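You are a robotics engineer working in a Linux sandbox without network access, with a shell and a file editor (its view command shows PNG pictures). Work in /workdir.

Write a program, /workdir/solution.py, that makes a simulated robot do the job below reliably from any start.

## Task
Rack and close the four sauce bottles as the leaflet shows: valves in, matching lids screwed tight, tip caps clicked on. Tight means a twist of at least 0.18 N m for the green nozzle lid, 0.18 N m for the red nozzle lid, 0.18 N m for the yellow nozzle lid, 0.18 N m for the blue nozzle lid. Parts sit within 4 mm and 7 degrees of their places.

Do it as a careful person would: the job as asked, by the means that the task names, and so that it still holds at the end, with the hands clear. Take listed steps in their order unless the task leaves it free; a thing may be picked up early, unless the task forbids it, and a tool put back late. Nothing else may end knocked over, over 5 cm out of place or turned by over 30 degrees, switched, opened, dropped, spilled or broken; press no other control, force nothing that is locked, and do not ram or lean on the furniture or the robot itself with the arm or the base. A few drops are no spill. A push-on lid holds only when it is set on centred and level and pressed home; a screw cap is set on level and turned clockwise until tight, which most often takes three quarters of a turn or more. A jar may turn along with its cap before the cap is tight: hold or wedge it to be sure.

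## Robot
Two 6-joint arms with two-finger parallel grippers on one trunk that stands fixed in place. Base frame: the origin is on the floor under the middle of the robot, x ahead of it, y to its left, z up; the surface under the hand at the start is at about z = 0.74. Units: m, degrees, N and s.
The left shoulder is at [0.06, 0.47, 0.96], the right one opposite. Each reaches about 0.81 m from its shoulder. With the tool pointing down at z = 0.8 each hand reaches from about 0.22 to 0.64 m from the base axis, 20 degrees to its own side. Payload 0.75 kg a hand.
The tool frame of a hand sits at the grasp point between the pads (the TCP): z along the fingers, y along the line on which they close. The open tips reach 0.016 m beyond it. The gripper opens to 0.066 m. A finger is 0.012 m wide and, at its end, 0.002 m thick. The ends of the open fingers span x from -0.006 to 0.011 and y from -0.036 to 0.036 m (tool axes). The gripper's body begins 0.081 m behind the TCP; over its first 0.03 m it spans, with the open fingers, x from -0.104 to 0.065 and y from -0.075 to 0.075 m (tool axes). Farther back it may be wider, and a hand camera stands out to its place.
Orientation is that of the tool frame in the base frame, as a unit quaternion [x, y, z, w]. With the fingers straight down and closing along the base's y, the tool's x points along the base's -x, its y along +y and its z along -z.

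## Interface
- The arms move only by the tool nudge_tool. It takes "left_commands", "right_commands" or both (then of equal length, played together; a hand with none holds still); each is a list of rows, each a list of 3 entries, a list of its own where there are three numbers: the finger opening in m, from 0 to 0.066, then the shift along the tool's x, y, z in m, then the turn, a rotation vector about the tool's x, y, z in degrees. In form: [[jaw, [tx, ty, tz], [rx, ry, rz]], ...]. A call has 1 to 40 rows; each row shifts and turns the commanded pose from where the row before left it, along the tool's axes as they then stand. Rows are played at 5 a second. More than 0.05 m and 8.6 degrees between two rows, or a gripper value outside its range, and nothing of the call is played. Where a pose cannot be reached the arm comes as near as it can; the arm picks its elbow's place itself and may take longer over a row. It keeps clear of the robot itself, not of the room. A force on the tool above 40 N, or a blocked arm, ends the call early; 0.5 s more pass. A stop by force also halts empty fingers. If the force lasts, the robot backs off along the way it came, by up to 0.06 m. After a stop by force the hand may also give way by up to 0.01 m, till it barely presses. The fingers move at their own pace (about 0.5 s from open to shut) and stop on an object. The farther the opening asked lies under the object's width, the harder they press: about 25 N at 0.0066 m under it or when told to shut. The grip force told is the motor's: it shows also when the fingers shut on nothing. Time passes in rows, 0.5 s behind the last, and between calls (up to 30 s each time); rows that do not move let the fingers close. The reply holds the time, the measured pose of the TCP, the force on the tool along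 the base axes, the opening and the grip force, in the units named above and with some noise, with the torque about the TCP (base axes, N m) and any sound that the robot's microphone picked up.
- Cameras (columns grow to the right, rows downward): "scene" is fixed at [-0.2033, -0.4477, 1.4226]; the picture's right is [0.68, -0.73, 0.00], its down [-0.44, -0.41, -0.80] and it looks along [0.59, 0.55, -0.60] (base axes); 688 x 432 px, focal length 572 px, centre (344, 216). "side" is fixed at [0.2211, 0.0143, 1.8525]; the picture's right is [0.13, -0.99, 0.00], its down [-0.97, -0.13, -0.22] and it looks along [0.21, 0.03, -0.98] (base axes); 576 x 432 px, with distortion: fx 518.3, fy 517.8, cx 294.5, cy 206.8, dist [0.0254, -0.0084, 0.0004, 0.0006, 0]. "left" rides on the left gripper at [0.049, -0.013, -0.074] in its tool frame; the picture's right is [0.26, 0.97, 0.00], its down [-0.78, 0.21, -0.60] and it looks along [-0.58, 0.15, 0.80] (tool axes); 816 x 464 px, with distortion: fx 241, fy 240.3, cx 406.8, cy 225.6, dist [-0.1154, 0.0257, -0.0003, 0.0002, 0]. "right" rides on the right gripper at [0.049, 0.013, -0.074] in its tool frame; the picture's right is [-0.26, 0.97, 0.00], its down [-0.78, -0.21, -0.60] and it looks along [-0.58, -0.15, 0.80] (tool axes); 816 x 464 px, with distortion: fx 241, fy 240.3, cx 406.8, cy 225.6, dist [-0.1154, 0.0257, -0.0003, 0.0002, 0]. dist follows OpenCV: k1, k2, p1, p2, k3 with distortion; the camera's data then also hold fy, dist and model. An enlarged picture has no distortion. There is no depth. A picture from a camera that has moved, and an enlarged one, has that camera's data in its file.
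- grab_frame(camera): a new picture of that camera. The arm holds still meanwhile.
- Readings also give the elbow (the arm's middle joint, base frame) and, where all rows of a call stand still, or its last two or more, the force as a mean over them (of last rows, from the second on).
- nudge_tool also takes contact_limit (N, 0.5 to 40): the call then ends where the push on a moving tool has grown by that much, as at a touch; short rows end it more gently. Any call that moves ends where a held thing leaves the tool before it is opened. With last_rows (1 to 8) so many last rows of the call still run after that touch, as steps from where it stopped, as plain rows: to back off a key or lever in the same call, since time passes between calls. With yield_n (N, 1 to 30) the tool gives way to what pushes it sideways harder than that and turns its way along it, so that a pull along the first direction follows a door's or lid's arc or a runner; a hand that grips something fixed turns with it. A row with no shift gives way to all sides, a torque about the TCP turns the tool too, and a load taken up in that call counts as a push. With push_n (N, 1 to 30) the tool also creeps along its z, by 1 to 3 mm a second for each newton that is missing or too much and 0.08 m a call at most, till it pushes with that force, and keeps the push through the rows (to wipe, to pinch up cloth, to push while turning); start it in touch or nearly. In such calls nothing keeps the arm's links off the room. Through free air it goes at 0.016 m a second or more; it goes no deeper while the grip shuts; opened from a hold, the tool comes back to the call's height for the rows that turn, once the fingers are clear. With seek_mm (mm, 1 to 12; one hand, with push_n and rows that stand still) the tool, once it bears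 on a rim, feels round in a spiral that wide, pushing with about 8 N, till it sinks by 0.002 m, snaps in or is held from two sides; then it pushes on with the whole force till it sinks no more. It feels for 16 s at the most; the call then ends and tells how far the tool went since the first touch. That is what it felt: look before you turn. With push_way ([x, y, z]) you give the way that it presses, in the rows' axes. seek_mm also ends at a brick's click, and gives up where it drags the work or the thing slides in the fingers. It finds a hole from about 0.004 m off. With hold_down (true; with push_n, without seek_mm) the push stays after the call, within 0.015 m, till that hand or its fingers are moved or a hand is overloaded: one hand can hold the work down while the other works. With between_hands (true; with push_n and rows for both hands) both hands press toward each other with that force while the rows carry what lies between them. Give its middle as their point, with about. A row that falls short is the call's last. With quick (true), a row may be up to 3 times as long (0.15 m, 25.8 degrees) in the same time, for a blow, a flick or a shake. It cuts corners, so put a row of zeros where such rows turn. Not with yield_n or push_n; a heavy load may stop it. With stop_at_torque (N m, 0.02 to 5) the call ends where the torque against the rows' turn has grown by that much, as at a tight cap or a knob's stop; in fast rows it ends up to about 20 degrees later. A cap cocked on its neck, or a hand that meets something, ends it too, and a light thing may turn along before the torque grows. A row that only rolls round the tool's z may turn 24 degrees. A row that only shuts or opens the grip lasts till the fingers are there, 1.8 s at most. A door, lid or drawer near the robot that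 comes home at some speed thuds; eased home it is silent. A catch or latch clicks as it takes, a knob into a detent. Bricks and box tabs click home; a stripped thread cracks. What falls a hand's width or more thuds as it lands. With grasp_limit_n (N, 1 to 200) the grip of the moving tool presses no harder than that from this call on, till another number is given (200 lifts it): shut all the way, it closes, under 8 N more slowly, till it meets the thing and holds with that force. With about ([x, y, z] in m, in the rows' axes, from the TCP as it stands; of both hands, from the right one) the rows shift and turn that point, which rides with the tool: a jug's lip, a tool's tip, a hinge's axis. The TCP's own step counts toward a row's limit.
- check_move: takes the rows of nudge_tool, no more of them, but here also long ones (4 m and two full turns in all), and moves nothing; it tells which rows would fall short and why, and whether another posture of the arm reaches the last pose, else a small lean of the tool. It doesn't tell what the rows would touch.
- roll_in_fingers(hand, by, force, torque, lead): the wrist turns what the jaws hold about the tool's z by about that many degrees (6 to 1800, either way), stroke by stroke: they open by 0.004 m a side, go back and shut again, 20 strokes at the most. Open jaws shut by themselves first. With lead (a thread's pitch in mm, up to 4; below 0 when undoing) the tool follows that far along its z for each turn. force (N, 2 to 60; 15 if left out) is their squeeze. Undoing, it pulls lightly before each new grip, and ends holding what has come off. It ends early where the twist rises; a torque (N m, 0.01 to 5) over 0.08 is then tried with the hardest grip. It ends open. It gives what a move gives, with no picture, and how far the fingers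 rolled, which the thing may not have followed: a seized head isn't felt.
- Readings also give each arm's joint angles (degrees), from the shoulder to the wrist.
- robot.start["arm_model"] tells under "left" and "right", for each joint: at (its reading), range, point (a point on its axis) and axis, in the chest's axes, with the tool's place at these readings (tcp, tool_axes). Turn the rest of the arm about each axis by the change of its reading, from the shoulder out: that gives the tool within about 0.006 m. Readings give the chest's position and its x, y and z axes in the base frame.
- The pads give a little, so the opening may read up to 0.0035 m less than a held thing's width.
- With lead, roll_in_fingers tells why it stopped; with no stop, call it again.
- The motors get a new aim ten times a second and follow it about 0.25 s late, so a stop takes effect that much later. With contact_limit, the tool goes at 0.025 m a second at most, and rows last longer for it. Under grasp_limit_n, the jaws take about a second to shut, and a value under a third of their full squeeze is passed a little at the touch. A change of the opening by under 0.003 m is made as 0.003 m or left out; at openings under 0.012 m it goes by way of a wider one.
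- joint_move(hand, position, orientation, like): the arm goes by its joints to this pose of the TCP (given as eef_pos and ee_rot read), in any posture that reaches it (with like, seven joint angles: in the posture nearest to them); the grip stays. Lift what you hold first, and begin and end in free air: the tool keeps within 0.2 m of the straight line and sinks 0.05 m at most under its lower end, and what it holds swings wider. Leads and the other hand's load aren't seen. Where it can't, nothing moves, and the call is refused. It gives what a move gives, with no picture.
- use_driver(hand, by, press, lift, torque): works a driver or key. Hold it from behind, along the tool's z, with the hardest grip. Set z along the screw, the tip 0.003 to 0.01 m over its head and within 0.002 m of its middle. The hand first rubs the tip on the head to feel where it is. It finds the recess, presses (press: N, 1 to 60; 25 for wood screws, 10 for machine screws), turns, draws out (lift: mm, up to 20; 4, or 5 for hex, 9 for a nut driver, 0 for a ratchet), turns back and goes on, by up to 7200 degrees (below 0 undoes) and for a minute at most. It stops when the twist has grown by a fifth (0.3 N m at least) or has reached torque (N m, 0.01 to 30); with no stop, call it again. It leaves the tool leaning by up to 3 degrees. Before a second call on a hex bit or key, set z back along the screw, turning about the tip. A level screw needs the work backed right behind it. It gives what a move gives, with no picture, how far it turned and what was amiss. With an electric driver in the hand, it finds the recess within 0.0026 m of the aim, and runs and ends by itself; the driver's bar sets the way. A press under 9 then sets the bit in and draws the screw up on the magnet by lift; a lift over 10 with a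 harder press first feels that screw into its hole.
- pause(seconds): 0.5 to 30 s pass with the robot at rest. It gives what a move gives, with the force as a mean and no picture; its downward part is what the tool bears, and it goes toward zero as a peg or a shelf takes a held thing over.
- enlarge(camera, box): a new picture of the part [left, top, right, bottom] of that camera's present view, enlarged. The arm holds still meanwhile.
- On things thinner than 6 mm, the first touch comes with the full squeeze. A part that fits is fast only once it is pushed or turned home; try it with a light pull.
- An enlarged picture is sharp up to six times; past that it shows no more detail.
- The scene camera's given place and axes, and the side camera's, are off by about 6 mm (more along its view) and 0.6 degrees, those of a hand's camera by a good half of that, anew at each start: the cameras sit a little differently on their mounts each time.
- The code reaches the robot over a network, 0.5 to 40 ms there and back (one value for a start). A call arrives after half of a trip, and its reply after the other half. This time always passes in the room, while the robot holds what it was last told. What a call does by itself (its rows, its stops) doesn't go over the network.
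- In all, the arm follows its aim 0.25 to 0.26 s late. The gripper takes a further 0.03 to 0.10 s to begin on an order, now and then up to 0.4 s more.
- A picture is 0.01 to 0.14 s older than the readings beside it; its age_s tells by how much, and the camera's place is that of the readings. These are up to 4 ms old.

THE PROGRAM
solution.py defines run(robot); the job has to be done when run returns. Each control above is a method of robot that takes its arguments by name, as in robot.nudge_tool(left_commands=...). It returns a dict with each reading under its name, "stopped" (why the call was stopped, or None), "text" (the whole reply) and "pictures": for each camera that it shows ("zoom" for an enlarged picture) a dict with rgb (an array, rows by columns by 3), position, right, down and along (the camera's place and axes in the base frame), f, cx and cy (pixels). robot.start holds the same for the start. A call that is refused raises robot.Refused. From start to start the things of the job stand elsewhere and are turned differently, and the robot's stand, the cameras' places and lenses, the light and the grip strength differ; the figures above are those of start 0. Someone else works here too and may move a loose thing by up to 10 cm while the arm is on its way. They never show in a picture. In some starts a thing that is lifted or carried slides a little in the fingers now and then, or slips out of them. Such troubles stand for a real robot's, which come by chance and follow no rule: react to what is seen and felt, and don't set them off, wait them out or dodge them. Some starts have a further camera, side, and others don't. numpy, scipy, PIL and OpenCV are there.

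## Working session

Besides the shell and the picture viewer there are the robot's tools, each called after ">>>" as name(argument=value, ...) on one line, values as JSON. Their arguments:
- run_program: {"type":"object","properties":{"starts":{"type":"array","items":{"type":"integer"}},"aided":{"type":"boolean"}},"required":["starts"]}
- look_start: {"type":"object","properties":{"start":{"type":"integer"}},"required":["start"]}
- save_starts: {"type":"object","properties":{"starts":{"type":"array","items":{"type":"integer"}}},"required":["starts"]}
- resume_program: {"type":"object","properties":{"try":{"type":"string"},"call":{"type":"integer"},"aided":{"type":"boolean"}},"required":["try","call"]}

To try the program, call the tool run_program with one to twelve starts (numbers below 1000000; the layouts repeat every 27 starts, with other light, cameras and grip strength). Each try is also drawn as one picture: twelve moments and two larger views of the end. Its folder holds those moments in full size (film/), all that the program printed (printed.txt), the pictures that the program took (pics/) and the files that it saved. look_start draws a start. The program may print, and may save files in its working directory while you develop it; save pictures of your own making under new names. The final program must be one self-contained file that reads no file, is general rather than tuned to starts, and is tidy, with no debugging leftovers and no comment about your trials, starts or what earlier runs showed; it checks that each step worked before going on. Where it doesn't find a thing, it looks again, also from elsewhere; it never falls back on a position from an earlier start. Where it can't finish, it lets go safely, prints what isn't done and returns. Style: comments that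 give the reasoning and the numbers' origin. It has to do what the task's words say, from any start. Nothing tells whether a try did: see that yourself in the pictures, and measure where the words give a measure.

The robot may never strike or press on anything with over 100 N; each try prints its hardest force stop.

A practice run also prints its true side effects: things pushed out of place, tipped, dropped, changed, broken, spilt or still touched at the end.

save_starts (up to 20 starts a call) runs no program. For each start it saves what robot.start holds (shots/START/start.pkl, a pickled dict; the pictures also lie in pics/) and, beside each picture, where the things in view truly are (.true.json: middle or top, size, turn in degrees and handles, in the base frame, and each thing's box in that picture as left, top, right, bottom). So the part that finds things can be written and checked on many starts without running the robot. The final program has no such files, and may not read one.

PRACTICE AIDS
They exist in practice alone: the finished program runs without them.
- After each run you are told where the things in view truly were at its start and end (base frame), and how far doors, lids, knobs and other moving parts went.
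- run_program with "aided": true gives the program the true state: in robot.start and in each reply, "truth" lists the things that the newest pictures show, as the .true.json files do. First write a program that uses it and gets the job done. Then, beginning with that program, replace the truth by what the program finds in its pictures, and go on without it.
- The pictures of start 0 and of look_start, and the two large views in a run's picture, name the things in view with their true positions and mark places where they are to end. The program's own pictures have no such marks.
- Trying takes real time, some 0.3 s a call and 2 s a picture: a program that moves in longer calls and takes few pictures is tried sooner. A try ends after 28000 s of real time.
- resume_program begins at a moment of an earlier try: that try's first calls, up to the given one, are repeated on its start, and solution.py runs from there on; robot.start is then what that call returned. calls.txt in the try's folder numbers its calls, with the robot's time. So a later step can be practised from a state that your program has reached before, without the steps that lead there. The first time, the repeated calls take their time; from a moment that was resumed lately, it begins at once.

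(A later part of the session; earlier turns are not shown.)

```bash
cd /workdir && cat src/i_job.py
```

```text
# -------------------------------------------------------------------- the job

# The middle slots come first, while the outer ones still leave the hands room.
ORDER = ("red", "yellow", "green", "blue")
TRIES = 6
# Where a part is offered to its seat: where that is seen, twice, and then around it.
OFFERS = [np.zeros(3)] * 2 + [1.6 * MM * np.array([np.cos(a), np.sin(a), 0]) for a in np.radians([0, 180, 60, 240, 120, 300])]
# Pressed down, a bottle resists a twist with about 0.009 N m for each N: 12 N keep it still while
# its lid runs down the thread, and with 26 N it only turns along well past the 0.18 N m asked.
LIGHT_PRESS, HARD_PRESS = 12.0, 26.0
# How much more than on the free thread the wrist must read for a lid to count as tight.
TWIST = 0.19


def holding(arm, place, heading):
    """The tool's pose with the held part upright at a place."""
    return level(*place, np.radians(heading)) @ inv(arm.in_hand)


def foot(arm):
    return carry(arm.tool, arm.in_hand[:3, 3])


def holds(arm):
    """Whether the fingers stand as far apart as the held part is wide."""
    kind = arm.held.kind
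    return abs(arm.width - (TAB if kind == "plate" else HANDLING[kind].width)) < 6 * MM


def ramp(arm, goal, first, last):
    """Aims that change a downward push by 3 N a row; a sudden one would overshoot."""
    pushes = np.linspace(first, last, int(abs(last - first) / 3) + 2)[1:]
    return arm.aims([goal] * len(pushes), -np.outer(pushes, UP))


def plate_end(arm, frame):
    return carry(frame, list(itertools.product((-0.036, 0.036), (0.1 * arm.side, 0.18 * arm.side), (0, 0.01))))


class Job(Planner):
    """The steps of the leaflet, each with its check."""

    def part(self, kind, colour):
        return next(part for part in self.parts if (part.kind, part.colour) == (kind, colour))

    def carrier(self, kind, colour):
        """The thing that takes a part, and the seat in that thing's frame."""
        seat = np.array([0, SLOTS[COLOURS.index(colour)] * (kind == "bottle"), HANDLING[kind].seat])
        return self.plate if kind == "bottle" else self.part("lid" if kind == "cap" else "bottle", colour), seat

    def seated(self, kind, colour):
        """The part of that kind that has been set on at that colour's slot, or None."""
        return next((part for part in self.parts if part.kind == kind and part.on is self.carrier(kind, colour)[0]
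                     and part.colour in (colour, "orange")), None)

    def is_done(self, kind, colour):
        part = self.plate if kind == "plate" else self.seated(kind, colour)
        return part is not None and part.done

    # Taking and setting down.

    def look_held(self, arm):
        """Find how the part sits in the fingers. They centre it between them, but it may slide or swivel."""
        part = arm.held
        for reach, swivel in ((3 * MM, 2), (10 * MM, 8)):
            if not holds(arm):
                raise Trouble(f"the {part.name} is not in the fingers")
            spread = np.r_[reach, 1 * MM, reach, np.radians([0.8, swivel, 0.005])]
            fit = self.look(arm, part, reach, spread)
            if fit.share > SEEN:
                arm.in_hand = inv(arm.tool) @ fit.frame
                return
        raise Trouble(f"the {part.name} is not seen in the fingers")

    def grasp(self, arm, part, tilt, heading):
        how = HANDLING[part.kind]

        def grip(lift=0.0):
            return grip_pose(part.place + UP * (how.height + lift), heading, tilt)

        self.park(self.other(arm))
        arm.jaw = how.jaw
        self.travel(arm, grip(headroom(part)))
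        self.locate(arm, part, 6 * MM, self.glance(arm))
        arm.move(grip(headroom(part) - 0.005), grip(), step=0.015)
        self.locate(arm, part, 3 * MM)
        arm.settle(grip(), PAD, 1 * MM, 1 * MM)
        arm.grip(0.0, still=2)
        if abs(arm.width - how.width) > 4 * MM:
            raise Trouble(f"the fingers shut to {arm.width} m on the {part.name}")

    def fetch(self, part, move):
        arm = move.arm
        self.grasp(arm, part, move.tilt, move.take_heading)
        arm.held, arm.source, arm.load = part, (part.place.copy(), move.take_heading), HANDLING[part.kind].weight
        arm.in_hand = inv(arm.tool) @ level(*part.place, np.radians(move.take_heading))
        arm.in_hand[1, 3] = 0
        self.rise(arm, 0.02)
        self.look_held(arm)

    def lower(self, arm, place, heading):
        """Lower the held part to a place where it is borne; aim 2 mm deeper, so that it does touch."""
        play({arm: arm.aims(spaced([arm.tool, holding(arm, place - UP * 2 * MM, heading)], 0.012))})

    def unload(self, arm):
        """From here on the part is borne by what it stands on, though the fingers are still shut."""
        arm.held.frame, arm.held, arm.load = level(*foot(arm)), None, 0.0

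    def withdraw(self, arm, part):
        """Open, rise, and see that the part stands where it was left."""
        arm.jaw = HANDLING[part.kind].jaw
        play({arm: arm.aims([arm.tool])}, still=2)
        self.rise(arm, 0.02)
        self.locate(arm, part, 4 * MM)

    def set_down(self, arm, place, heading):
        part = arm.held
        self.travel(arm, holding(arm, place + UP * 0.02, heading))
        self.glance(arm)
        self.look_held(arm)
        self.lower(arm, place, heading)
        self.unload(arm)
        self.withdraw(arm, part)

    def make_room(self, room_without, places):
        away = self.in_the_way(room_without, places)
        while away:
            part = away.pop(0)
            move = self.aside(part, room_without, away)
            self.fetch(part, move)
            self.set_down(move.arm, move.place, move.put_heading)

    # The plate. Its two holes fit their pins to 0.75 mm, so each hand guides its own end.

    def carry_plate(self, *frames):
        arms = [arm for arm in self.arms if arm.held]
        ends = [arm.tool @ arm.in_hand for arm in arms]
        way = spaced([between(ends[0], ends[-1], 0.5), *frames], 0.02, 3)
        play({arm: arm.aims([frame @ inv(arm.in_hand) for frame in way]) for arm in arms})

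    def look_at_end(self, arm, frame, reach, degrees):
        """The plate's pose as this arm sees its own end."""
        spread = spread_of(self.plate, reach, 3 * MM, degrees)
        fit = self.look(arm, self.plate, reach, spread, plate_end(arm, frame), frame=frame)
        if fit.share < SEEN:
            self.lose(self.plate)
            raise Trouble("the plate is not seen where it was")
        return fit.frame

    def release_plate(self):
        for arm in self.arms:
            arm.held, arm.load, arm.jaw = None, 0.0, TAB_JAW
        play({arm: arm.aims([arm.tool]) for arm in self.arms}, still=2)
        play({arm: arm.aims(spaced([arm.tool, raised(arm.tool, 0.03)], 0.02)) for arm in self.arms})

    def take_plate(self):
        ends = carry(self.plate.frame, np.outer(POSTS, [0, 1, 0]))
        if self.plate_grips()[0] < 5 * MM:
            self.make_room(lambda but: self.plate_grips(but)[0], [self.plate.place, self.rack.place, *ends])
        room, grips = self.plate_grips()
        if room < LEAST:
            raise Trouble("the hands have no room at the plate")
        for arm in self.arms:
            arm.jaw = TAB_JAW
            self.travel(arm, raised(self.plate.frame @ grips[arm], 0.03))
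            self.glance(arm)
        seen = {arm: self.look_at_end(arm, self.plate.frame, 6 * MM, 0.6) for arm in self.arms}
        play({arm: arm.aims(spaced([arm.tool, raised(seen[arm] @ grips[arm], 0.018), seen[arm] @ grips[arm]], 0.012))
              for arm in self.arms})
        for arm in self.arms:
            arm.settle(seen[arm] @ grips[arm], PAD, 1 * MM)
            arm.jaw = 0.0
        play({arm: [] for arm in self.arms}, still=2)
        for arm in self.arms:
            arm.held, arm.in_hand, arm.load = self.plate, inv(arm.tool) @ seen[arm], 0.6

    def hang_plate(self, before, seat):
        """See both holes and both pins, and lower the one onto the other; tells whether both went on."""
        self.carry_plate(before)
        holes, pins = {}, {}
        for arm in self.arms:
            if not holds(arm):
                raise Trouble(f"the plate is not in the {arm.hand} hand")
            arm.in_hand = inv(arm.tool) @ self.look_at_end(arm, arm.tool @ arm.in_hand, 4 * MM, 2)
            post = self.rack.placed()[1 + self.arms.index(arm)][1]
            fit = self.look(arm, self.rack, 4 * MM, spread_of(self.rack, 4 * MM, 3 * MM, 0.4),
                            carry(post, POST.corners * [3, 2, 1.1]))
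            if fit.share < SEEN:
                raise Trouble("the rack's posts are not seen where they were")
            holes[arm] = carry(arm.in_hand, (0, arm.side * POSTS[0], 0))
            pins[arm] = carry(fit.frame @ inv(self.rack.frame) @ seat, (0, arm.side * POSTS[0], 0))

        def bring(height):
            aims = {}
            for arm in self.arms:
                goal = seat @ inv(arm.in_hand)
                goal[:3, 3] += pins[arm] + UP * height - carry(goal, holes[arm])
                aims[arm] = arm.aims(spaced([arm.tool, goal], 0.01))
            play(aims)
            return max(carry(arm.tool, holes[arm])[2] - pins[arm][2] for arm in self.arms)

        # The pins stand 18.5 mm over the posts.
        for height in (0.026, 0.022, 0.022):
            bring(height)
        if bring(0.011) < 0.015 and bring(-0.003) < 0.003:
            return True
        bring(0.026)
        return False

    def mount_plate(self):
        if self.plate not in self.things:
            raise Trouble("the plate is not to be seen")
        self.take_plate()
        origin = level(*self.plate.place[:2], yaw=np.arctan2(self.plate.frame[1, 0], self.plate.frame[0, 0]))
        lifted, before, _, seat = self.plate_way()
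        try:
            self.carry_plate(lifted)
            if not any(self.hang_plate(before, seat) for _ in range(4)):
                raise Trouble("the plate does not go onto the pins")
        except Trouble:
            for arm in self.arms:
                arm.held = arm.held if holds(arm) else None
            if any(arm.held for arm in self.arms):
                self.carry_plate(raised(self.plate.frame, max(0, lifted[2, 3] - self.plate.place[2])), lifted, origin)
            self.release_plate()
            self.lose(self.plate)
            raise
        self.release_plate()
        self.plate.frame, self.plate.on = seat, self.rack
        for arm in self.arms:
            off = plate_end(arm, self.look_at_end(arm, seat, 4 * MM, 1)) - plate_end(arm, seat)
            if np.linalg.norm(off.mean(0)) > 7 * MM:
                raise Trouble("the plate does not lie on its posts")
        self.plate.done = True

    # The round parts.

    def find_seat(self, arm, carrier, seat, entry):
        """Where this arm sees the seat: straight under the mouth, since that is what the part must meet."""
        mouth = seat + UP * entry
        near = carrier.shape.skin[np.linalg.norm(carrier.shape.skin - mouth, axis=1) < (0.07 if carrier.round else 0.11)]
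        for reach in (4 * MM, 8 * MM):
            fit = self.look(arm, carrier, reach, spread_of(carrier, reach, 3 * MM, 0.6), carry(carrier.frame, near))
            if fit.share > SEEN:
                if carrier.round:
                    self.shift_stack(carrier, carry(fit.frame, mouth) - carry(carrier.frame, mouth))
                return carry(fit.frame, mouth) - UP * entry
        raise Trouble(f"the {carrier.name} is not seen where it was")

    def shift_stack(self, part, shift):
        for thing in self.stack(part.place):
            thing.frame = pose(shift) @ thing.frame

    def insert(self, arm, carrier, seat, heading):
        """Offer the held part to its seat until it goes in, and lower it there; gives the seat's place."""
        part = arm.held
        how = HANDLING[part.kind]
        self.travel(arm, holding(arm, carry(carrier.frame, seat) + UP * how.clear, heading))
        for offer in OFFERS:
            self.look_held(arm)
            place = self.find_seat(arm, carrier, seat, how.entry)
            mouth = place + offer + UP * how.entry
            ready = holding(arm, mouth + UP * 3.5 * MM, heading)
            arm.move(ready, step=0.01)
            arm.settle(ready, arm.in_hand[:3, 3], 0.6 * MM)
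            # An aim 6.5 mm past a rim presses on it with no more than about 7 N.
            play({arm: arm.aims(spaced([arm.tool, holding(arm, mouth - UP * 6.5 * MM, heading)], 0.005))})
            if foot(arm)[2] < mouth[2] - 3.2 * MM:
                self.lower(arm, np.r_[foot(arm)[:2], place[2] + (part.kind == "cap") * 2 * MM], heading)
                self.look_held(arm)
                if np.linalg.norm(foot(arm) - place) < 5 * MM and lean(arm.tool @ arm.in_hand) < 7:
                    return place
            arm.move(raised(arm.tool, place[2] + how.clear - foot(arm)[2]), step=0.015)
        raise Trouble(f"the {part.name} does not go onto the {carrier.name}")

    def set_on(self, part, move, carrier, seat):
        arm = move.arm
        arm.heard = ""
        try:
            place = self.insert(arm, carrier, seat, move.put_heading)
            self.unload(arm)
        except Trouble:
            # A part that slips out right over its seat may well have dropped into it.
            place = carry(carrier.frame, seat)
            if holds(arm) or np.linalg.norm((foot(arm) - place)[:2]) > 0.008:
                raise
            arm.held, arm.load, part.frame = None, 0.0, level(*place)
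        part.on = carrier
        clicked = part.kind == "cap" and arm.width > 0.008 and self.click(arm)
        self.withdraw(arm, part)
        off = part.place - place
        if np.hypot(*off[:2]) > 4 * MM or abs(off[2]) > 4 * MM:
            part.on = None
            raise Trouble(f"the {part.name} is seen {off.round(4)} m off its seat")
        part.done = clicked or part.kind in ("bottle", "valve")

    def bring(self, kind, colour, patient):
        """Bring a part to its seat, by way of the table where no single grip will do."""
        carrier, seat = self.carrier(kind, colour)
        for _ in range(4):
            parts = [part for part in self.loose() if part.kind == kind and part.colour in (colour, "orange")]
            if not parts:
                self.seek()
                raise Trouble(f"no {kind} for the {colour} slot is to be seen")
            place = carry(carrier.frame, seat)
            plans = [(part, *self.plan(part, place)) for part in parts]
            part, room, move = max(plans, key=lambda plan: min(plan[1], ENOUGH) + ENOUGH / 2 * (plan[2].place is place)
                                   - 0.002 * np.linalg.norm(plan[0].place - place))
            if room < (ENOUGH - 2 * MM if patient else LEAST):
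                if patient:
                    return
                self.make_room(lambda but: self.plan(part, place, but)[0], [part.place, place])
                room, move = self.plan(part, place)
                if room <= 0:
                    raise Trouble(f"no hand has room for the {part.name}")
            self.fetch(part, move)
            if move.place is place:
                return self.set_on(part, move, carrier, seat)
            self.set_down(move.arm, move.place, move.put_heading)

    def click(self, arm):
        """Press the cap in the fingers home, each time harder; tells whether it was heard to snap."""
        goal, push = raised(arm.tool, -1 * MM), 0
        for harder in (17, 24, 31):
            if "snap" not in arm.heard:
                play({arm: ramp(arm, goal, push, harder)}, still=2)
                push = harder
        play({arm: ramp(arm, arm.tool, push, 0)})
        return "snap" in arm.heard

    def press_cap(self, cap):
        takes = self.takes(cap)
        move = best_move(takes, takes)
        self.grasp(move.arm, cap, move.tilt, move.take_heading)
        move.arm.heard = ""
        cap.done = self.click(move.arm)
        self.withdraw(move.arm, cap)

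    def stroke(self, arm, grip, first, last, press, readings):
        """Take the lid by its cone with the fingertips on its top, press, turn, and let go. Gives the
        twist at so many headings on the way."""
        play({arm: arm.aims([grip(first, 2 * MM), grip(first)], -2 * UP)})
        arm.grip(0.0, still=2)
        if abs(arm.width - HANDLING["lid"].width) > 4 * MM:
            raise Trouble(f"the fingers shut to {arm.width} m on a lid's cone")
        aims, twists = ramp(arm, grip(first), 2, press), []
        for a, b in itertools.pairwise(np.linspace(first, last, readings + 1)):
            headings = np.linspace(a, b, int((a - b) / 6) + 2)[1:]
            play({arm: aims + arm.aims([grip(heading) for heading in headings], -press * UP)}, still=0)
            aims = []
            twists.append(arm.moment[2])
        play({arm: ramp(arm, arm.tool, press, 1)}, still=0)
        arm.jaw = HANDLING["lid"].jaw
        play({arm: arm.aims([arm.tool])})
        return twists

    def screw(self, lid):
        """Turn a lid down stroke by stroke until the twist has grown and the lid sits low on its bottle."""
        arm, tilt, first, last = self.strokes(lid)
        middle, span, bottle = (first + last) / 2, first - last, lid.on

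        def grip(heading, lift=0.0):
            return grip_pose(lid.place + UP * (cone_height(tilt) + lift), heading, tilt)

        def swing(a, b):
            play({arm: arm.aims([grip(heading, 5 * MM) for heading in np.linspace(a, b, int(abs(a - b) / 7) + 2)])})

        self.park(self.other(arm))
        arm.jaw = HANDLING["lid"].jaw
        self.travel(arm, grip(middle, 0.04))
        self.follow(arm, lid)
        arm.move(grip(middle, 5 * MM), step=0.015)
        swing(middle, first)
        hard = []
        # The thread takes about 560 degrees; the twist on its first part is the wrist's own friction.
        for _ in range(int(1100 / span) + 1):
            self.follow(arm, lid)
            if lid.turned + span <= 480:
                lid.free += self.stroke(arm, grip, first, last, LIGHT_PRESS, 1 + (span > 60))
            else:
                hard += self.stroke(arm, grip, first, last, lid.press, max(int(span / 18), 1))
            lid.turned += span
            if len(hard) >= 4 and np.mean(hard[-4:]) - np.median(lid.free[:6]) > TWIST:
                break
            swing(last, first)
        else:
            raise Trouble(f"the {lid.name} does not get tight")
        swing(last, middle)
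        self.rise(arm, 0.02)
        self.follow(arm, lid)
        height = lid.place[2] - self.find_seat(arm, bottle, UP * TIGHT_AT, 0)[2]
        if abs(height) > 3 * MM:
            raise Trouble(f"the {lid.name} sticks {height:.4f} m above its seat")
        lid.done = True

    def follow(self, arm, lid):
        """See where a lid stands now; its bottle has some play in the rack and goes with it."""
        for reach in (4 * MM, 8 * MM):
            fit = self.look(arm, lid, reach, spread_of(lid, reach, 3 * MM, 1))
            if fit.share > SEEN:
                shift = fit.frame[:3, 3] - lid.place
                self.shift_stack(lid, shift * [1, 1, 0])
                lid.frame = raised(lid.frame, shift[2])
                return
        raise Trouble(f"the {lid.name} is not seen on its bottle")

    def assemble(self, kind, colour, patient):
        if kind == "plate":
            return self.mount_plate()
        if self.seated(kind, colour) is None:
            self.bring(kind, colour, patient)
        part = self.seated(kind, colour)
        if part is not None and not part.done:
            self.screw(part) if kind == "lid" else self.press_cap(part)

    # The whole.

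    def let_go(self, arm):
        """Put back what the arm holds, open, and go up clear of everything."""
        arm.anchor()
        if arm.held and not holds(arm):
            self.lose(arm.held)
            arm.held, arm.load = None, 0.0
        if arm.held:
            self.rise(arm)
            self.set_down(arm, *arm.source)
        arm.jaw = min(OPEN, max(arm.jaw, arm.width + 0.016))
        play({arm: arm.aims([arm.tool])}, still=2)
        self.rise(arm, max(0.02, 0.95 - arm.tool[2, 3]))

    def recover(self):
        known = list(self.things)
        for arm in self.arms:
            for _ in range(3):
                try:
                    self.let_go(arm)
                    self.park(arm)
                    break
                except Trouble as trouble:
                    print(trouble)
        return known

    def work(self):
        self.survey()
        self.seek()
        for kind, below in zip(KINDS, (None, *KINDS)):
            for attempt, colour in itertools.product(range(TRIES), ORDER):
                if self.is_done(kind, colour) or below and not self.is_done(below, colour):
                    continue
                lost = self.lost()
                try:
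                    self.assemble(kind, colour, attempt == 0)
                except Trouble as trouble:
                    print(trouble)
                    self.recover()
                    if set(self.lost()) - set(lost):
                        self.seek()
        for arm in self.arms:
            self.park(arm)


def run(robot):
    job = Job(robot)
    try:
        job.work()
    except Trouble as trouble:
        print(trouble)
        job.recover()
    missing = [f"{colour} {kind}" for kind in KINDS[1:] for colour in COLOURS if not job.is_done(kind, colour)]
    print("Not done: " + ", ".join(["plate"] * (not job.plate.done) + missing) if missing else "All four bottles are racked and closed.")
```

```bash
cd /workdir && cat exp/devwrap.py exp/hooks.py ksim.py dev.py build.sh
```

```text
# ======================= DEV ONLY =======================
import pickle as _pk, time as _tm, os as _os, traceback as _tb, sys as _sys, types as _ty, io as _io
class Logged:
    def __init__(s, robot, n0=0):
        s._r=robot; s.start=robot.start; s.Refused=robot.Refused; s.n=n0; s.t0=_tm.time(); s.truth=robot.start.get('truth')
        s.f=open('calls.pkl','wb'); s._dump('start',{},robot.start)
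    def _dump(s,name,k,r):
        q=r if isinstance(r,str) else {**{a:b for a,b in r.items() if a!='pictures'},'pictures':{c:{a:b for a,b in v.items() if a!='rgb'} for c,v in r.get('pictures',{}).items()}}
        _pk.dump((s.n,name,k,q,_tm.time()-s.t0),s.f); s.f.flush()
    def __getattr__(s,name):
        if name.startswith('_'): raise AttributeError(name)
        def call(**k):
            s.n+=1
            try: r=getattr(s._r,name)(**k)
            except s._r.Refused as e: s._dump(name,k,str(e)); raise
            s._dump(name,k,r); NOW[0]=s.n
            if r.get('truth'): s.truth=r['truth']
            return r
        return call
_LOG=[None]; NOW=[0]
def log(*a):
    if _LOG[0] is None: _LOG[0]=open('dev.txt','w')
    print(f'[{NOW[0]}]',*[np.round(x,4).tolist() if isinstance(x,(np.ndarray,float)) else x for x in a],file=_LOG[0],flush=True)
_NAMED={}
def _named():
    G=globals(); N={k:v for k,v in G.items() if (k!="Job" or isinstance(v,type)) and isinstance(v,type) and v.__module__==__name__ or type(v).__name__ in('Round','Slab','Block','Wires')}
    N.update({('BODIES',k):v for k,v in BODIES.items()}); N.update({('FINGERS',k):v[1] for k,v in enumerate(FINGERS)}); return N
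def _mk(c): return c.__new__(c)
class _P(_pk.Pickler):
    def __init__(s,f,robot): super().__init__(f); s.ids={id(v):k for k,v in _named().items()}; s.ids[id(robot)]='robot'; s.ids[id(_mk)]='_mk'
    def persistent_id(s,o): return s.ids.get(id(o))
    def reducer_override(s,o):
        if isinstance(o,View):
            d={k:v for k,v in o.__dict__.items() if k not in('smooth','hsv','rgb','cache')}; d['rgb']=o.rgb.astype(np.uint8); return _mk,(View,),d
        return NotImplemented
class _U(_pk.Unpickler):
    def __init__(s,f,robot): super().__init__(f); s.N=_named(); s.N['robot']=robot; s.N['_mk']=_mk
    def persistent_load(s,k): return s.N[k]
def _setstate(s,d): s.__dict__.update(d); s.rgb=s.rgb.astype(np.float32); s.smooth=cv2.GaussianBlur(s.rgb,(0,0),0.8)
def save_job(job,tag):
    with open(f'job_{tag}_{job.robot.n}.pkl','wb') as f: _P(f,job.robot).dump(job)
    log('checkpoint',tag)
def load_job(path,robot=None):
    View.__setstate__=_setstate
    try: return _U(open(path,'rb'),robot).load()
    finally: del View.__setstate__
def shot(view,thing,fit,blockers):
    img=cv2.convertScaleAbs(view.rgb[:,:,::-1],alpha=1.25); P,T=visible_edges(view,fit.frame,thing.bodies,blockers,7)
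    if len(P):
        for u,v in view.project(carry(fit.frame,P)): cv2.circle(img,(int(u*16),int(v*16)),16,(255,0,255) if thing.colour=='yellow' or thing.kind=='valve' else (0,255,255),-1,cv2.LINE_AA,4)
    cv2.putText(img,f'{NOW[0]} {thing.name} {fit.share:.2f}',(8,26),0,0.9,(255,255,0),2)
    _os.makedirs('fit',exist_ok=True); cv2.imwrite(f'fit/{NOW[0]:04d}_{thing.kind}.jpg',img)
def resume(robot):
    """the job of the newest checkpoint whose arms stand as they do now"""
    import glob
    for f in sorted(glob.glob('/workdir/runs/*/job_*.pkl'),reverse=True):
        try: key=_pk.load(open(f.replace('.pkl','.key'),'rb'))
        except Exception: continue
        if abs(key[0]-robot.start['clock'])<0.25 and np.abs(np.array(key[1])-np.r_[robot.start['left_eef_pos'],robot.start['right_eef_pos']]).max()<0.002:
            R=Logged(robot,int(f.split('_')[-1][:-4])); NOW[0]=R.n; job=load_job(f,R); log('resumed',f)
            for a in job.arms: a.read(robot.start)
            return job
    return None
def checkpoint(job,tag):
    r=job.robot.pause(seconds=0.5)
    for a in job.arms: a.read(r)
    save_job(job,tag); _pk.dump((r['clock'],np.r_[r['left_eef_pos'],r['right_eef_pos']]),open(f'job_{tag}_{job.robot.n}.key','wb'))
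def state(arm,tag=''):
    log(tag,arm.hand,'tool',(arm.tool[:3,3]*1000).round(1),'F',arm.force,'M',arm.moment,'w',round(arm.width*1000,1),'sq',arm.squeeze,'lead',np.degrees(arm.aim-arm.joints).round(2))
def begin(robot):
    job=resume(robot) if robot.start['clock']>1 else None
    global JOB; JOB=job
    if job: return job
    JOB=job=Job(Logged(robot))
    for arm in job.arms: arm.anchor()
    play({arm:arm.aims(spaced([arm.tool,pose(UP*max(0,1.05-arm.tool[2,3]))@arm.tool,job.home(arm)],0.04,7.5)) for arm in job.arms})
    job.find_rack()
    for arm in job.arms: job.look_around(arm)
    job.survey(); job.views=[]; job.sightings=[]; checkpoint(job,'survey')
    return job


# ---- dev hooks: logging and checkpoints from outside
def _mm(v): return np.round(np.asarray(v)*1000,1).tolist()
def _wrap(cls,name,before=None,after=None):
    f=getattr(cls,name)
    def g(self,*a,**k):
        if before: before(self,*a,**k)
        r=f(self,*a,**k)
        if after: after(self,r,*a,**k)
        return r
    setattr(cls,name,g)
_print=print
def print(*a,**k):
    if k: return _print(*a,**k)
    log('!!',*a); _print(f'[{NOW[0]}]',*[str(x)[:150] for x in a])
_fit_thing=fit_thing; _LAST=[None]; SHOTS=True
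def fit_thing(view,thing,blockers,*a,**k):
    r=_fit_thing(view,thing,blockers,*a,**k); _LAST[0]=(view,blockers,r); return r
def _look_after(self,fit,arm,thing,reach,spread,points=None,view=None,frame=None):
    log('  look',arm.hand[0],thing.name,'held' if arm.held is thing else '',round(fit.share,2),fit.count,(untwist(inv(thing.frame if frame is None else frame)@fit.frame)*np.repeat([1000,57.3],3)).round(1))
    if SHOTS: shot(_LAST[0][0],thing,fit,_LAST[0][1])
_wrap(Bench,'look',None,_look_after)
def _gone_before(self,view,part): _LAST[0]=None
def _gone_after(self,r,view,part):
    if _LAST[0] is not None or r: log('  gone?',part.name,r,_LAST[0] and (round(_LAST[0][2].share,2),_LAST[0][2].count))
_wrap(Bench,'gone',_gone_before,_gone_after)
_wrap(Bench,'detect',None,lambda s,r,chart,kind: r and log('detect',[(p.name,_mm(p.place[:2])) for p in r]))
_wrap(Bench,'candidates',None,lambda s,r,chart,votes,like,count: log('  cand',like.name,[(round(a,2),round(b,2)) for a,b,c in r]))
_wrap(Bench,'seek',lambda s: s.lost() and log('SEEK',[p.name for p in s.lost()]))
_wrap(Job,'fetch',lambda s,p,m: log('FETCH',p.name,_mm(p.place),m.arm.hand,'tilt',m.tilt,'h',m.take_heading,m.put_heading,'room',_mm(m.room),'to',_mm(m.place)))
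_wrap(Job,'grasp',None,lambda s,r,arm,p,t,h: log('  grasped w',_mm(arm.width),'sq',arm.squeeze,'pad-part',_mm(carry(arm.tool,PAD)-p.place)))
_wrap(Job,'lower',lambda s,arm,p,h: log('  lower from',_mm(foot(arm)-p)),lambda s,r,arm,p,h: log('  lowered',_mm(foot(arm)-p),arm.force))
_wrap(Job,'insert',None,lambda s,r,arm,*a: log('  inserted',_mm(foot(arm)-r),'lean',round(lean(arm.tool@arm.in_hand),1)))
_wrap(Job,'withdraw',None,lambda s,r,arm,p: log('  stands',p.name,_mm(p.place)))
_wrap(Job,'click',None,lambda s,r,arm: log('  click',r,arm.force))
_wrap(Job,'strokes',None,lambda s,r,lid: log('STROKES',lid.name,r[0].hand,*r[1:]))
_wrap(Job,'stroke',None,lambda s,r,arm,grip,first,last,press,n: log('  stroke',press,r,'z',_mm(carry(grip(first),PAD)[2])))
_wrap(Job,'hang_plate',None,lambda s,r,*a: log('hang',r))
_wrap(Job,'plate_grips',None,lambda s,r,but=(): but or log('  plate room',_mm(r[0])))
_wrap(Job,'recover',lambda s: log('RECOVER'))
def _assemble_before(s,kind,colour,patient):
    if CHECKPOINTS and s.robot.n-s.__dict__.get('ck',-99)>20: s.ck=s.robot.n; s.sightings=[]; checkpoint(s,kind+colour)
    log('=====',kind,colour,'cpu',round(_tm.process_time()),'real',round(_tm.time()-s.robot.t0))
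CHECKPOINTS=True
_wrap(Job,'assemble',_assemble_before)
_settle=Arm.settle
def _settle2(self,goal,point=(0,0,0),*a,**k):
    n=NOW[0]; _settle(self,goal,point,*a,**k); log('  settle',NOW[0]-n,_mm(carry(self.tool,point)-carry(goal,point)))
Arm.settle=_settle2
_survey=Bench.survey
Bench.survey=lambda s: None if s.leaflet else _survey(s)
_run=run
def run(robot):
    global JOB
    job=resume(robot) if robot.start['clock']>1 else None
    if job is None: R=Logged(robot); job=Job(R); job.robot=R
    JOB=job; Job.__new__=lambda c,*a: job if a else object.__new__(c); Job.__init__=lambda *a: None
    try: _run(job.robot)
    except Exception: _print(_tb.format_exc()[-900:]); log(_tb.format_exc())
    log('END cpu',round(_tm.process_time()),'real',round(_tm.time()-job.robot.t0))
# kinematic dry run of the job logic with perfect tracking and vision
from dev import *
import sys,time,lib,types,traceback
def dry(job,verbose=False):
    S=types.SimpleNamespace(calls=0,rows=0,pics=0,moves=[],strokes=[],bad=[],lid=None,minroom=1)
    def play(aims,still=1,**k):
        S.calls+=1; S.rows+=max(len(a.rows(p)) for a,p in aims.items())+still+2.5
        for a,p in aims.items():
            if p: a.joints=a.goal
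            if a.jaw: a.width=a.jaw
            elif not a.held:
                t=min([t for t in job.things if t.round],key=lambda t:np.linalg.norm(t.place+UP*HANDLING[t.kind].height-carry(a.tool,PAD)))
                a.width=HANDLING[t.kind].width if np.linalg.norm(t.place+UP*HANDLING[t.kind].height-carry(a.tool,PAD))<0.01 else TAB
            a.heard+='snap'; a.moment=np.array([0,0,0.35 if S.lid and S.lid.turned>560 else 0.08])
    lib.play=play; Arm.anchor=lambda s:None
    def look(self,arm,thing,reach,spread,points=None,view=None,frame=None):
        S.pics+=view is None; self.bodies(); f=thing.frame if frame is None else frame
        if thing.kind=='lid' and thing.on: S.lid=thing; f=f.copy(); f[2,3]=thing.on.place[2]+max(0.1205,0.127-thing.turned/90*MM)
        return Fit(f.copy(),0.8,100)
    Bench.look=look
    def glance(self,arm): S.pics+=1; return 1
    Bench.glance=glance; Bench.survey=lambda s:None; Bench.seek=lambda s:None
    F,K=Job.fetch,Job.strokes
    def fetch(s,p,m):
        S.moves.append((p.name,m.arm.hand[0],int(m.tilt),int(m.take_heading),int(m.put_heading),round(m.room*1000,1),m.place[2]<0.745)); verbose and print(S.moves[-1]); F(s,p,m)
    def strokes(s,l): r=K(s,l); S.strokes.append((r[0].hand[0],int(r[1]),int(r[2]-r[3]))); return r
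    Job.fetch,Job.strokes=fetch,strokes; lib.print=lambda *a:(S.bad.append(str(a[0])),verbose and print(*a))
    try: job.work()
    except Exception: S.bad.append(traceback.format_exc()[-700:])
    Job.fetch,Job.strokes=F,K; return S
if __name__=='__main__':
  for s in sys.argv[1:]:
    job=load_job(f'worlds/{s}.pkl'); t0=time.time(); S=dry(job,len(sys.argv)==2)
    print(s,(job.rack.place[:2]).round(2),'done',sum(p.done for p in job.parts),'cpu',round(time.time()-t0),'calls',S.calls,'sim s',int(S.rows/5),'pics',S.pics,'moves',len(S.moves),'low room',[m[:3]+(float(m[5]),) for m in S.moves if m[5]<6],'max tilt',max(m[2] for m in S.moves or [(0,0,0)]),S.strokes,S.bad[:4],flush=True)
import json,glob,pickle,cv2,numpy as np
from mont import mont
np.set_printoptions(suppress=True,precision=4,linewidth=170)
def loadpic(f):
    c=json.load(open(f.replace('.png','.json')))
    c={k:(np.array(v,float) if isinstance(v,list) else v) for k,v in c.items()}
    c['rgb']=cv2.imread(f)[:,:,::-1].copy(); return c
def truth(s):
    T={}
    for f in glob.glob(f'/workdir/shots/{s%27}/pics/*.true.json'):
        for t in json.load(open(f))['things']: T[(t['name'],tuple(t['centre']))]=t
    return list(T.values())
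def ortho(c,z,x0,x1,y0,y1,res):
    import sys; sys.path.insert(0,'/workdir/exp'); from base import project
    X,Y=np.meshgrid(np.arange(x1,x0,-res),np.arange(y1,y0,-res),indexing='ij')
    uv=project(c,np.stack([X.ravel(),Y.ravel(),np.full(X.size,z)],1)).astype(np.float32).reshape(*X.shape,2)
    return cv2.remap(c['rgb'][:,:,::-1].copy(),uv[...,0],uv[...,1],cv2.INTER_LINEAR)
from lib import *
def draw(view,frame,bodies,blockers=(),img=None,col=(0,255,255),gain=1.3):
    if img is None: img=cv2.convertScaleAbs(view.rgb[:,:,::-1],alpha=gain)
    P,T=visible_edges(view,frame,bodies,blockers,5)
    if len(P):
      for u,v in view.project(carry(frame,P)): cv2.circle(img,(int(u*16),int(v*16)),10,col,-1,cv2.LINE_AA,4)
    return img
SHAPES={'bottle':BOTTLE,'valve':VALVE,'lid':LID,'cap':CAP}
def true_bodies(s):
    return [(SHAPES[t['name'].split()[-1]],level(*t['centre'][:2])) for t in truth(s) if 'plate' not in t['name']]
RACKS=pickle.load(open('/workdir/racks.pkl','rb'))
def rack_bodies(F): return [(BASE,F)]+[(POST,F@pose((0,y,BASE.height))) for y in POSTS]
def true_scene(s,rack=None):
    x,y,a=RACKS[s%27]; F=level(x,y,yaw=np.radians(a)) if rack is None else rack
    pl=[t for t in truth(s) if 'plate' in t['name']][0]
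    B=true_bodies(s)+rack_bodies(F)+[(PLATE,level(*pl['centre'][:2],yaw=np.radians(pl['yaw']+90)))]
    M=[(c,carry(F,[-0.05,y,0.008]),0.066*0.018*0.8) for c,y in zip(COLOURS,SLOTS)]
    for t in truth(s):
        n=t['name'].split(); c=t['centre']
        if n[-1]=='valve': M.append(('orange',np.array([*c[:2],0.75]),0.0012))
        if n[-1]=='lid': M.append((n[0],np.array([*c[:2],0.757]),0.0023))
        if n[-1]=='cap': M.append((n[0],np.array([*c[:2],0.75]),0.0003))
    return B,M
GRID=np.array([(x,y,0.74) for x in np.arange(0.3,0.65,0.015) for y in np.arange(-0.3,0.4,0.015)])
exec(open('/workdir/exp/devwrap.py').read().replace("v.__module__==__name__","v.__module__=='lib'"))
def log(*a): print(*[np.round(x,4).tolist() if isinstance(x,(np.ndarray,float)) else x for x in a])
def jobof(run,tag,k=-1): return load_job(sorted(glob.glob(f'/workdir/runs/{run}/job_{tag}_*.pkl'),key=lambda f:int(f.split('_')[-1][:-4]))[k])
def calls(run):
    f=open(f'/workdir/runs/{run}/calls.pkl','rb'); L=[]
    while True:
        try: L.append(pickle.load(f))
        except EOFError: return L
def tile(imgs,cols,scale,out):
    h,w=imgs[0].shape[:2]; imgs=[cv2.resize(i,(int(w*scale),int(h*scale)),interpolation=cv2.INTER_AREA) for i in imgs]
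    while len(imgs)%cols: imgs.append(np.zeros_like(imgs[0]))
    cv2.imwrite(out,np.vstack([np.hstack(imgs[i:i+cols]) for i in range(0,len(imgs),cols)]))
def overlay(v,things,gain=1.2):
    img=cv2.convertScaleAbs(v.rgb[:,:,::-1],alpha=gain)
    for t in things: draw(v,t.frame,t.bodies,bodies_of(things,[t]),img)
    return img
def true_things(s):
    T=[]
    for t in truth(s):
        n=t['name'].split(); k=n[-1]
        if k=='plate': T.append(Thing(k,level(*t['centre'][:2],yaw=np.radians(t['yaw']+90))))
        else: T.append(Thing(k,level(*t['centre'][:2]),{'mint':'green','mustard':'yellow','aioli':'blue','drip':'orange'}.get(n[0],n[0])))
    return T

import lib; lib.log=log
#!/bin/bash
cd /workdir; cat src/*.py > lib.py; cat src/*.py "$@" > solution.py
```

```bash
cd /workdir && cat stops.py cl.py; ls runs | tail -8; python3 stops.py 032_start4 032_start9 032_start7 032_start12 2>&1 | cut -c1-260 | head -50
```

```text
from dev import *
import sys,pickle,lib,types
def calls(run):
    f=open(f'runs/{run}/calls.pkl','rb'); out=[]
    while True:
        try: out.append(pickle.load(f))
        except EOFError: return out
if __name__=='__main__':
  for run in sys.argv[1:]:
    C=calls(run); st=C[0][3]
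    ch={h:Chain(st['arm_model'][h],np.array(st['chest position'])) for h in HANDS}
    last=st
    for n,name,k,r,t in C[1:]:
        if isinstance(r,str): print(run,n,name,'REFUSED',r[:150]); continue
        if r.get('stopped'):
            h='left' if 'left hand' in r['stopped'] else 'right'
            T=pose(r[h+'_eef_pos'],Rotation.from_quat(r[h+'_ee_rot']).as_matrix())
            w=T[:3,3]-HAND*T[:3,2]
            print(run,n,h,r['stopped'][11:60],'rows',len(k.get(h+'_commands',[])),'from',np.round(last[h+'_eef_pos'],3),'at',T[:3,3].round(3),'ext',np.linalg.norm(w-ch[h].shoulder).round(3),'J',np.round(r[h+'_joint angles']).astype(int),'F',r[h+'_contact_force'])
        if 'left_eef_pos' in r: last=r
from stops import *
run,a,b=sys.argv[1],int(sys.argv[2]),int(sys.argv[3]); hs=sys.argv[4:] or HANDS
for n,name,k,r,t in calls(run):
    if a<=n<=b:
        if isinstance(r,str): print(n,name,'REFUSED',r[:200]); continue
        o=[n,name[:6],len(k.get('left_commands',k.get('right_commands',[])))]
        for h in hs:
            if h+'_eef_pos' in r: o+=[h[0],(np.array(r[h+'_eef_pos'])*1000).round(1).tolist(),'F',r[h+'_contact_force'],'M',r[h+'_moment'],'w',r[h+'_width'],r[h+'_gripper_force']]
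        print(*o,(r.get('stopped') or '')[:60],*[l[:80] for l in r['text'].splitlines() if 'heard' in l])
031_start4
031_start5
031_start7
031_start9
032_start12
032_start4
032_start7
032_start9
032_start4 141 left row 6 (left hand): the held thing left the tool;  rows 15 from [0.415 0.378 0.898] at [0.452 0.276 0.922] ext 0.429 J [ 28  13   0 101  -4  55  12] F [-0.8, 1.1, -0.7]
032_start9 109 left row 22 (left hand): the force on the tool passed  rows 22 from [0.637 0.266 0.895] at [ 0.474 -0.049  0.938] ext 0.591 J [ 50  51   0  36   4  64 -10] F [-13.9, 16.4, -4.9]
032_start9 163 left row 7 (left hand): the force on the tool passed i rows 24 from [ 0.464 -0.118  0.953] at [ 0.54  -0.032  0.914] ext 0.585 J [ 40  54   0  41  27  51 -41] F [-12.6, 10.2, -3.0]
032_start9 166 left row 4 (left hand): the force on the tool passed i rows 16 from [ 0.54  -0.032  0.914] at [0.54  0.013 0.877] ext 0.56 J [ 37  50   0  56  33  46 -52] F [-14.6, 9.4, -1.8]
032_start9 193 left row 22 (left hand): the force on the tool passed  rows 22 from [0.639 0.265 0.895] at [ 0.471 -0.05   0.937] ext 0.59 J [ 50  51   0  37   4  65 -10] F [-13.2, 16.0, -5.4]
032_start9 271 left row 5 (left hand): the held thing left the tool;  rows 22 from [0.408 0.321 0.896] at [0.361 0.24  0.916] ext 0.288 J [  21   -1    0  134   70   36 -106] F [0.7, 0.0, 1.1]
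032_start9 745 left row 4 (left hand): the held thing left the tool;  rows 4 from [0.465 0.031 0.906] at [0.474 0.039 0.906] ext 0.586 J [ 41  51   0  41  15  81 -67] F [12.2, -11.2, 7.0]
032_start9 929 left row 3 (left hand): the force on the tool passed i rows 4 from [0.461 0.027 0.906] at [0.462 0.028 0.907] ext 0.553 J [47 41  0 59  2 62 -5] F [3.6, -4.6, 4.7]
032_start9 931 left ft hand): the held thing left the tool; the comma rows 0 from [0.462 0.028 0.907] at [0.462 0.027 0.911] ext 0.553 J [47 40  0 59  2 62 -5] F [-1.7, 1.7, 0.1]
032_start9 950 right row 8 (right hand): the held thing left the tool; rows 21 from [ 0.263 -0.256  0.803] at [ 0.372 -0.148  0.86 ] ext 0.411 J [ 36  21   0 106  32  46 -78] F [2.6, 1.7, -0.7]
032_start7 352 left row 3 (left hand): the force on the tool passed i rows 4 from [0.509 0.077 0.907] at [0.51  0.077 0.908] ext 0.552 J [40 40  0 60  3 62 -4] F [8.5, -7.3, 5.8]
032_start12 170 left row 3 (left hand): the force on the tool passed i rows 27 from [ 0.566 -0.018  0.958] at [ 0.551 -0.017  0.939] ext 0.585 J [ 39  52   0  41  27  52 -40] F [-15.3, 12.8, -3.6]
032_start12 174 left row 3 (left hand): the force on the tool passed i rows 27 from [ 0.553 -0.016  0.995] at [ 0.543 -0.016  0.954] ext 0.589 J [ 40  51   0  38  24  57 -36] F [-17.1, 14.2, -5.8]
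032_start12 208 left row 3 (left hand): the force on the tool passed i rows 28 from [ 0.563 -0.018  0.953] at [ 0.544 -0.017  0.937] ext 0.579 J [ 39  50   0  46  28  50 -42] F [-14.9, 10.6, -3.5]
032_start12 240 left row 3 (left hand): the force on the tool passed i rows 28 from [ 0.564 -0.018  0.953] at [ 0.547 -0.018  0.937] ext 0.584 J [ 39  51   0  42  27  52 -41] F [-13.9, 11.6, -3.8]
032_start12 527 left row 4 (left hand): the force on the tool passed i rows 4 from [0.565 0.127 0.907] at [0.567 0.129 0.908] ext 0.591 J [ 27  53   0  37  21  81 -66] F [16.8, -7.3, 6.6]
032_start12 643 left row 4 (left hand): the force on the tool passed i rows 4 from [0.56  0.126 0.907] at [0.56  0.128 0.908] ext 0.547 J [ 32  40   0  62   9  57 -24] F [11.2, -6.7, 5.5]
```

```bash
cd /workdir && grep -n -B8 -A6 "left the tool" runs/032_start4/dev.txt runs/032_start9/dev.txt | cut -c1-220 | sed 's/runs.032_//' | head -70
```

```text
start4/dev.txt-92-[133] ===== bottle green cpu 33 real 233
start4/dev.txt-93-[133] FETCH green bottle [408.9, 380.6, 740.0] left tilt 10 h -10 -30 room 14.3 to [561.4, 145.4, 749.0]
start4/dev.txt-94-[135]   gone? green bottle False (np.float64(0.48), 242)
start4/dev.txt-95-[135]   look l green bottle  0.48 242 [-0.7, -0.0, -0.2, 0.1, -0.1, -0.0]
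start4/dev.txt-96-[137]   look l green bottle  0.7 627 [-0.2, 0.1, -0.5, 0.0, -0.0, 0.0]
start4/dev.txt-97-[137]   settle 0 [0.6, 0.3, 0.1]
start4/dev.txt-98-[138]   grasped w 41.4 sq 32.7 pad-part [0.5, -0.3, 125.9]
start4/dev.txt-99-[140]   look l green bottle held 0.61 552 [0.5, -0.2, 0.5, -0.0, -0.2, 0.0]
start4/dev.txt:100:[142] !! a move was stopped: stopped in row 6 (left hand): the held thing left the tool; the commanded pose is now the measured one
start4/dev.txt-101-[142] RECOVER
start4/dev.txt-102-[149] SEEK ['green bottle']
start4/dev.txt-103-[167]   cand green bottle [(0.73, 0.59)]
start4/dev.txt-104-[167] detect [('green bottle', [424.8, 334.9])]
start4/dev.txt-105-[168] checkpoint bottleblue
start4/dev.txt-106-[168] ===== bottle blue cpu 37 real 286
--
start9/dev.txt-161-[262] checkpoint bottleblue
start9/dev.txt-162-[262] ===== bottle blue cpu 42 real 422
start9/dev.txt-163-[262] FETCH blue bottle [413.3, 318.0, 740.9] left tilt 45 h -70 -70 room 11.7 to [467.3, -122.2, 749.0]
start9/dev.txt-164-[264]   look l blue bottle  0.61 279 [-0.1, -1.2, -0.4, -0.8, -0.2, -0.0]
start9/dev.txt-165-[266]   look l blue bottle  0.61 520 [0.2, 1.3, -0.0, -0.4, -0.2, 0.0]
start9/dev.txt-166-[267]   settle 1 [-0.8, -0.1, 0.1]
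start9/dev.txt-167-[268]   grasped w 41.1 sq 24.3 pad-part [-0.7, 0.1, 126.2]
start9/dev.txt-168-[270]   look l blue bottle held 0.65 529 [0.2, 1.2, -0.2, 0.4, -0.4, 0.0]
start9/dev.txt:169:[272] !! a move was stopped: stopped in row 5 (left hand): the held thing left the tool; the commanded pose is now the measured one
start9/dev.txt-170-[272] RECOVER
start9/dev.txt-171-[279] SEEK ['blue bottle']
start9/dev.txt-172-[297]   cand blue bottle []
start9/dev.txt-173-[316]   cand blue bottle []
start9/dev.txt-174-[333]   cand blue bottle []
start9/dev.txt-175-[350]   cand blue bottle []
--
start9/dev.txt-276-[707]   stroke 12.0 [np.float64(-0.01), np.float64(0.13)] z 901.6
start9/dev.txt-277-[709]   look l red lid  0.62 517 [-0.7, 0.6, -1.4, -0.1, 0.4, 0.0]
start9/dev.txt-278-[715]   stroke 12.0 [np.float64(0.07), np.float64(0.07)] z 900.3
start9/dev.txt-279-[717]   look l red lid  0.6 512 [-0.1, -0.4, -1.3, -0.1, 0.4, 0.0]
start9/dev.txt-280-[723]   stroke 12.0 [np.float64(0.05), np.float64(0.11)] z 899.0
start9/dev.txt-281-[725]   look l red lid  0.6 513 [0.6, -1.4, -1.0, -0.1, 0.3, 0.0]
start9/dev.txt-282-[735]   stroke 26.0 [np.float64(0.11), np.float64(0.03), np.float64(0.03), np.float64(0.2), np.float64(0.34), np.float64(0.35)] z 897.9
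start9/dev.txt-283-[737]   look l red lid  0.61 499 [0.4, 0.8, -1.9, -0.1, 0.4, -0.0]
start9/dev.txt:284:[746] !! a move was stopped: stopped in row 4 (left hand): the held thing left the tool; the commanded pose is now the measured one
start9/dev.txt-285-[746] RECOVER
start9/dev.txt-286-[754] checkpoint lidyellow
start9/dev.txt-287-[754] ===== lid yellow cpu 91 real 1095
start9/dev.txt-288-[754] FETCH yellow lid [246.2, -167.7, 740.0] left tilt 35 h -110 -60 room 15.0 to [467.9, -49.8, 877.2]
start9/dev.txt-289-[756]   gone? yellow lid True None
start9/dev.txt-290-[756] !! no longer where it was: yellow lid
--
start9/dev.txt-339-[939] checkpoint lidyellow
start9/dev.txt-340-[939] ===== lid yellow cpu 108 real 1478
start9/dev.txt-341-[939] FETCH yellow lid [266.8, -249.2, 740.0] right tilt 25 h 140 50 room 15.0 to [467.9, -49.8, 877.2]
start9/dev.txt-342-[941]   look r yellow lid  0.6 209 [-1.5, -8.1, 1.3, -0.0, 0.0, -0.0]
start9/dev.txt-343-[943]   look r yellow lid  0.64 507 [0.6, 0.8, 0.2, -0.2, -0.3, 0.0]
start9/dev.txt-344-[946]   settle 3 [-0.1, -0.2, -0.3]
start9/dev.txt-345-[947]   grasped w 24.4 sq 23.9 pad-part [-0.0, 0.1, 25.9]
start9/dev.txt-346-[949]   look r yellow lid held 0.58 435 [1.0, -0.1, 0.5, -0.6, -0.1, -0.0]
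start9/dev.txt:347:[951] !! a move was stopped: stopped in row 8 (right hand): the held thing left the tool; the commanded pose is now the measured one
start9/dev.txt-348-[951] RECOVER
start9/dev.txt-349-[958] SEEK ['blue bottle', 'yellow lid']
start9/dev.txt-350-[976]   cand blue bottle []
start9/dev.txt-351-[976]   cand yellow lid []
start9/dev.txt-352-[995]   cand blue bottle []
start9/dev.txt-353-[995]   cand yellow lid []
```

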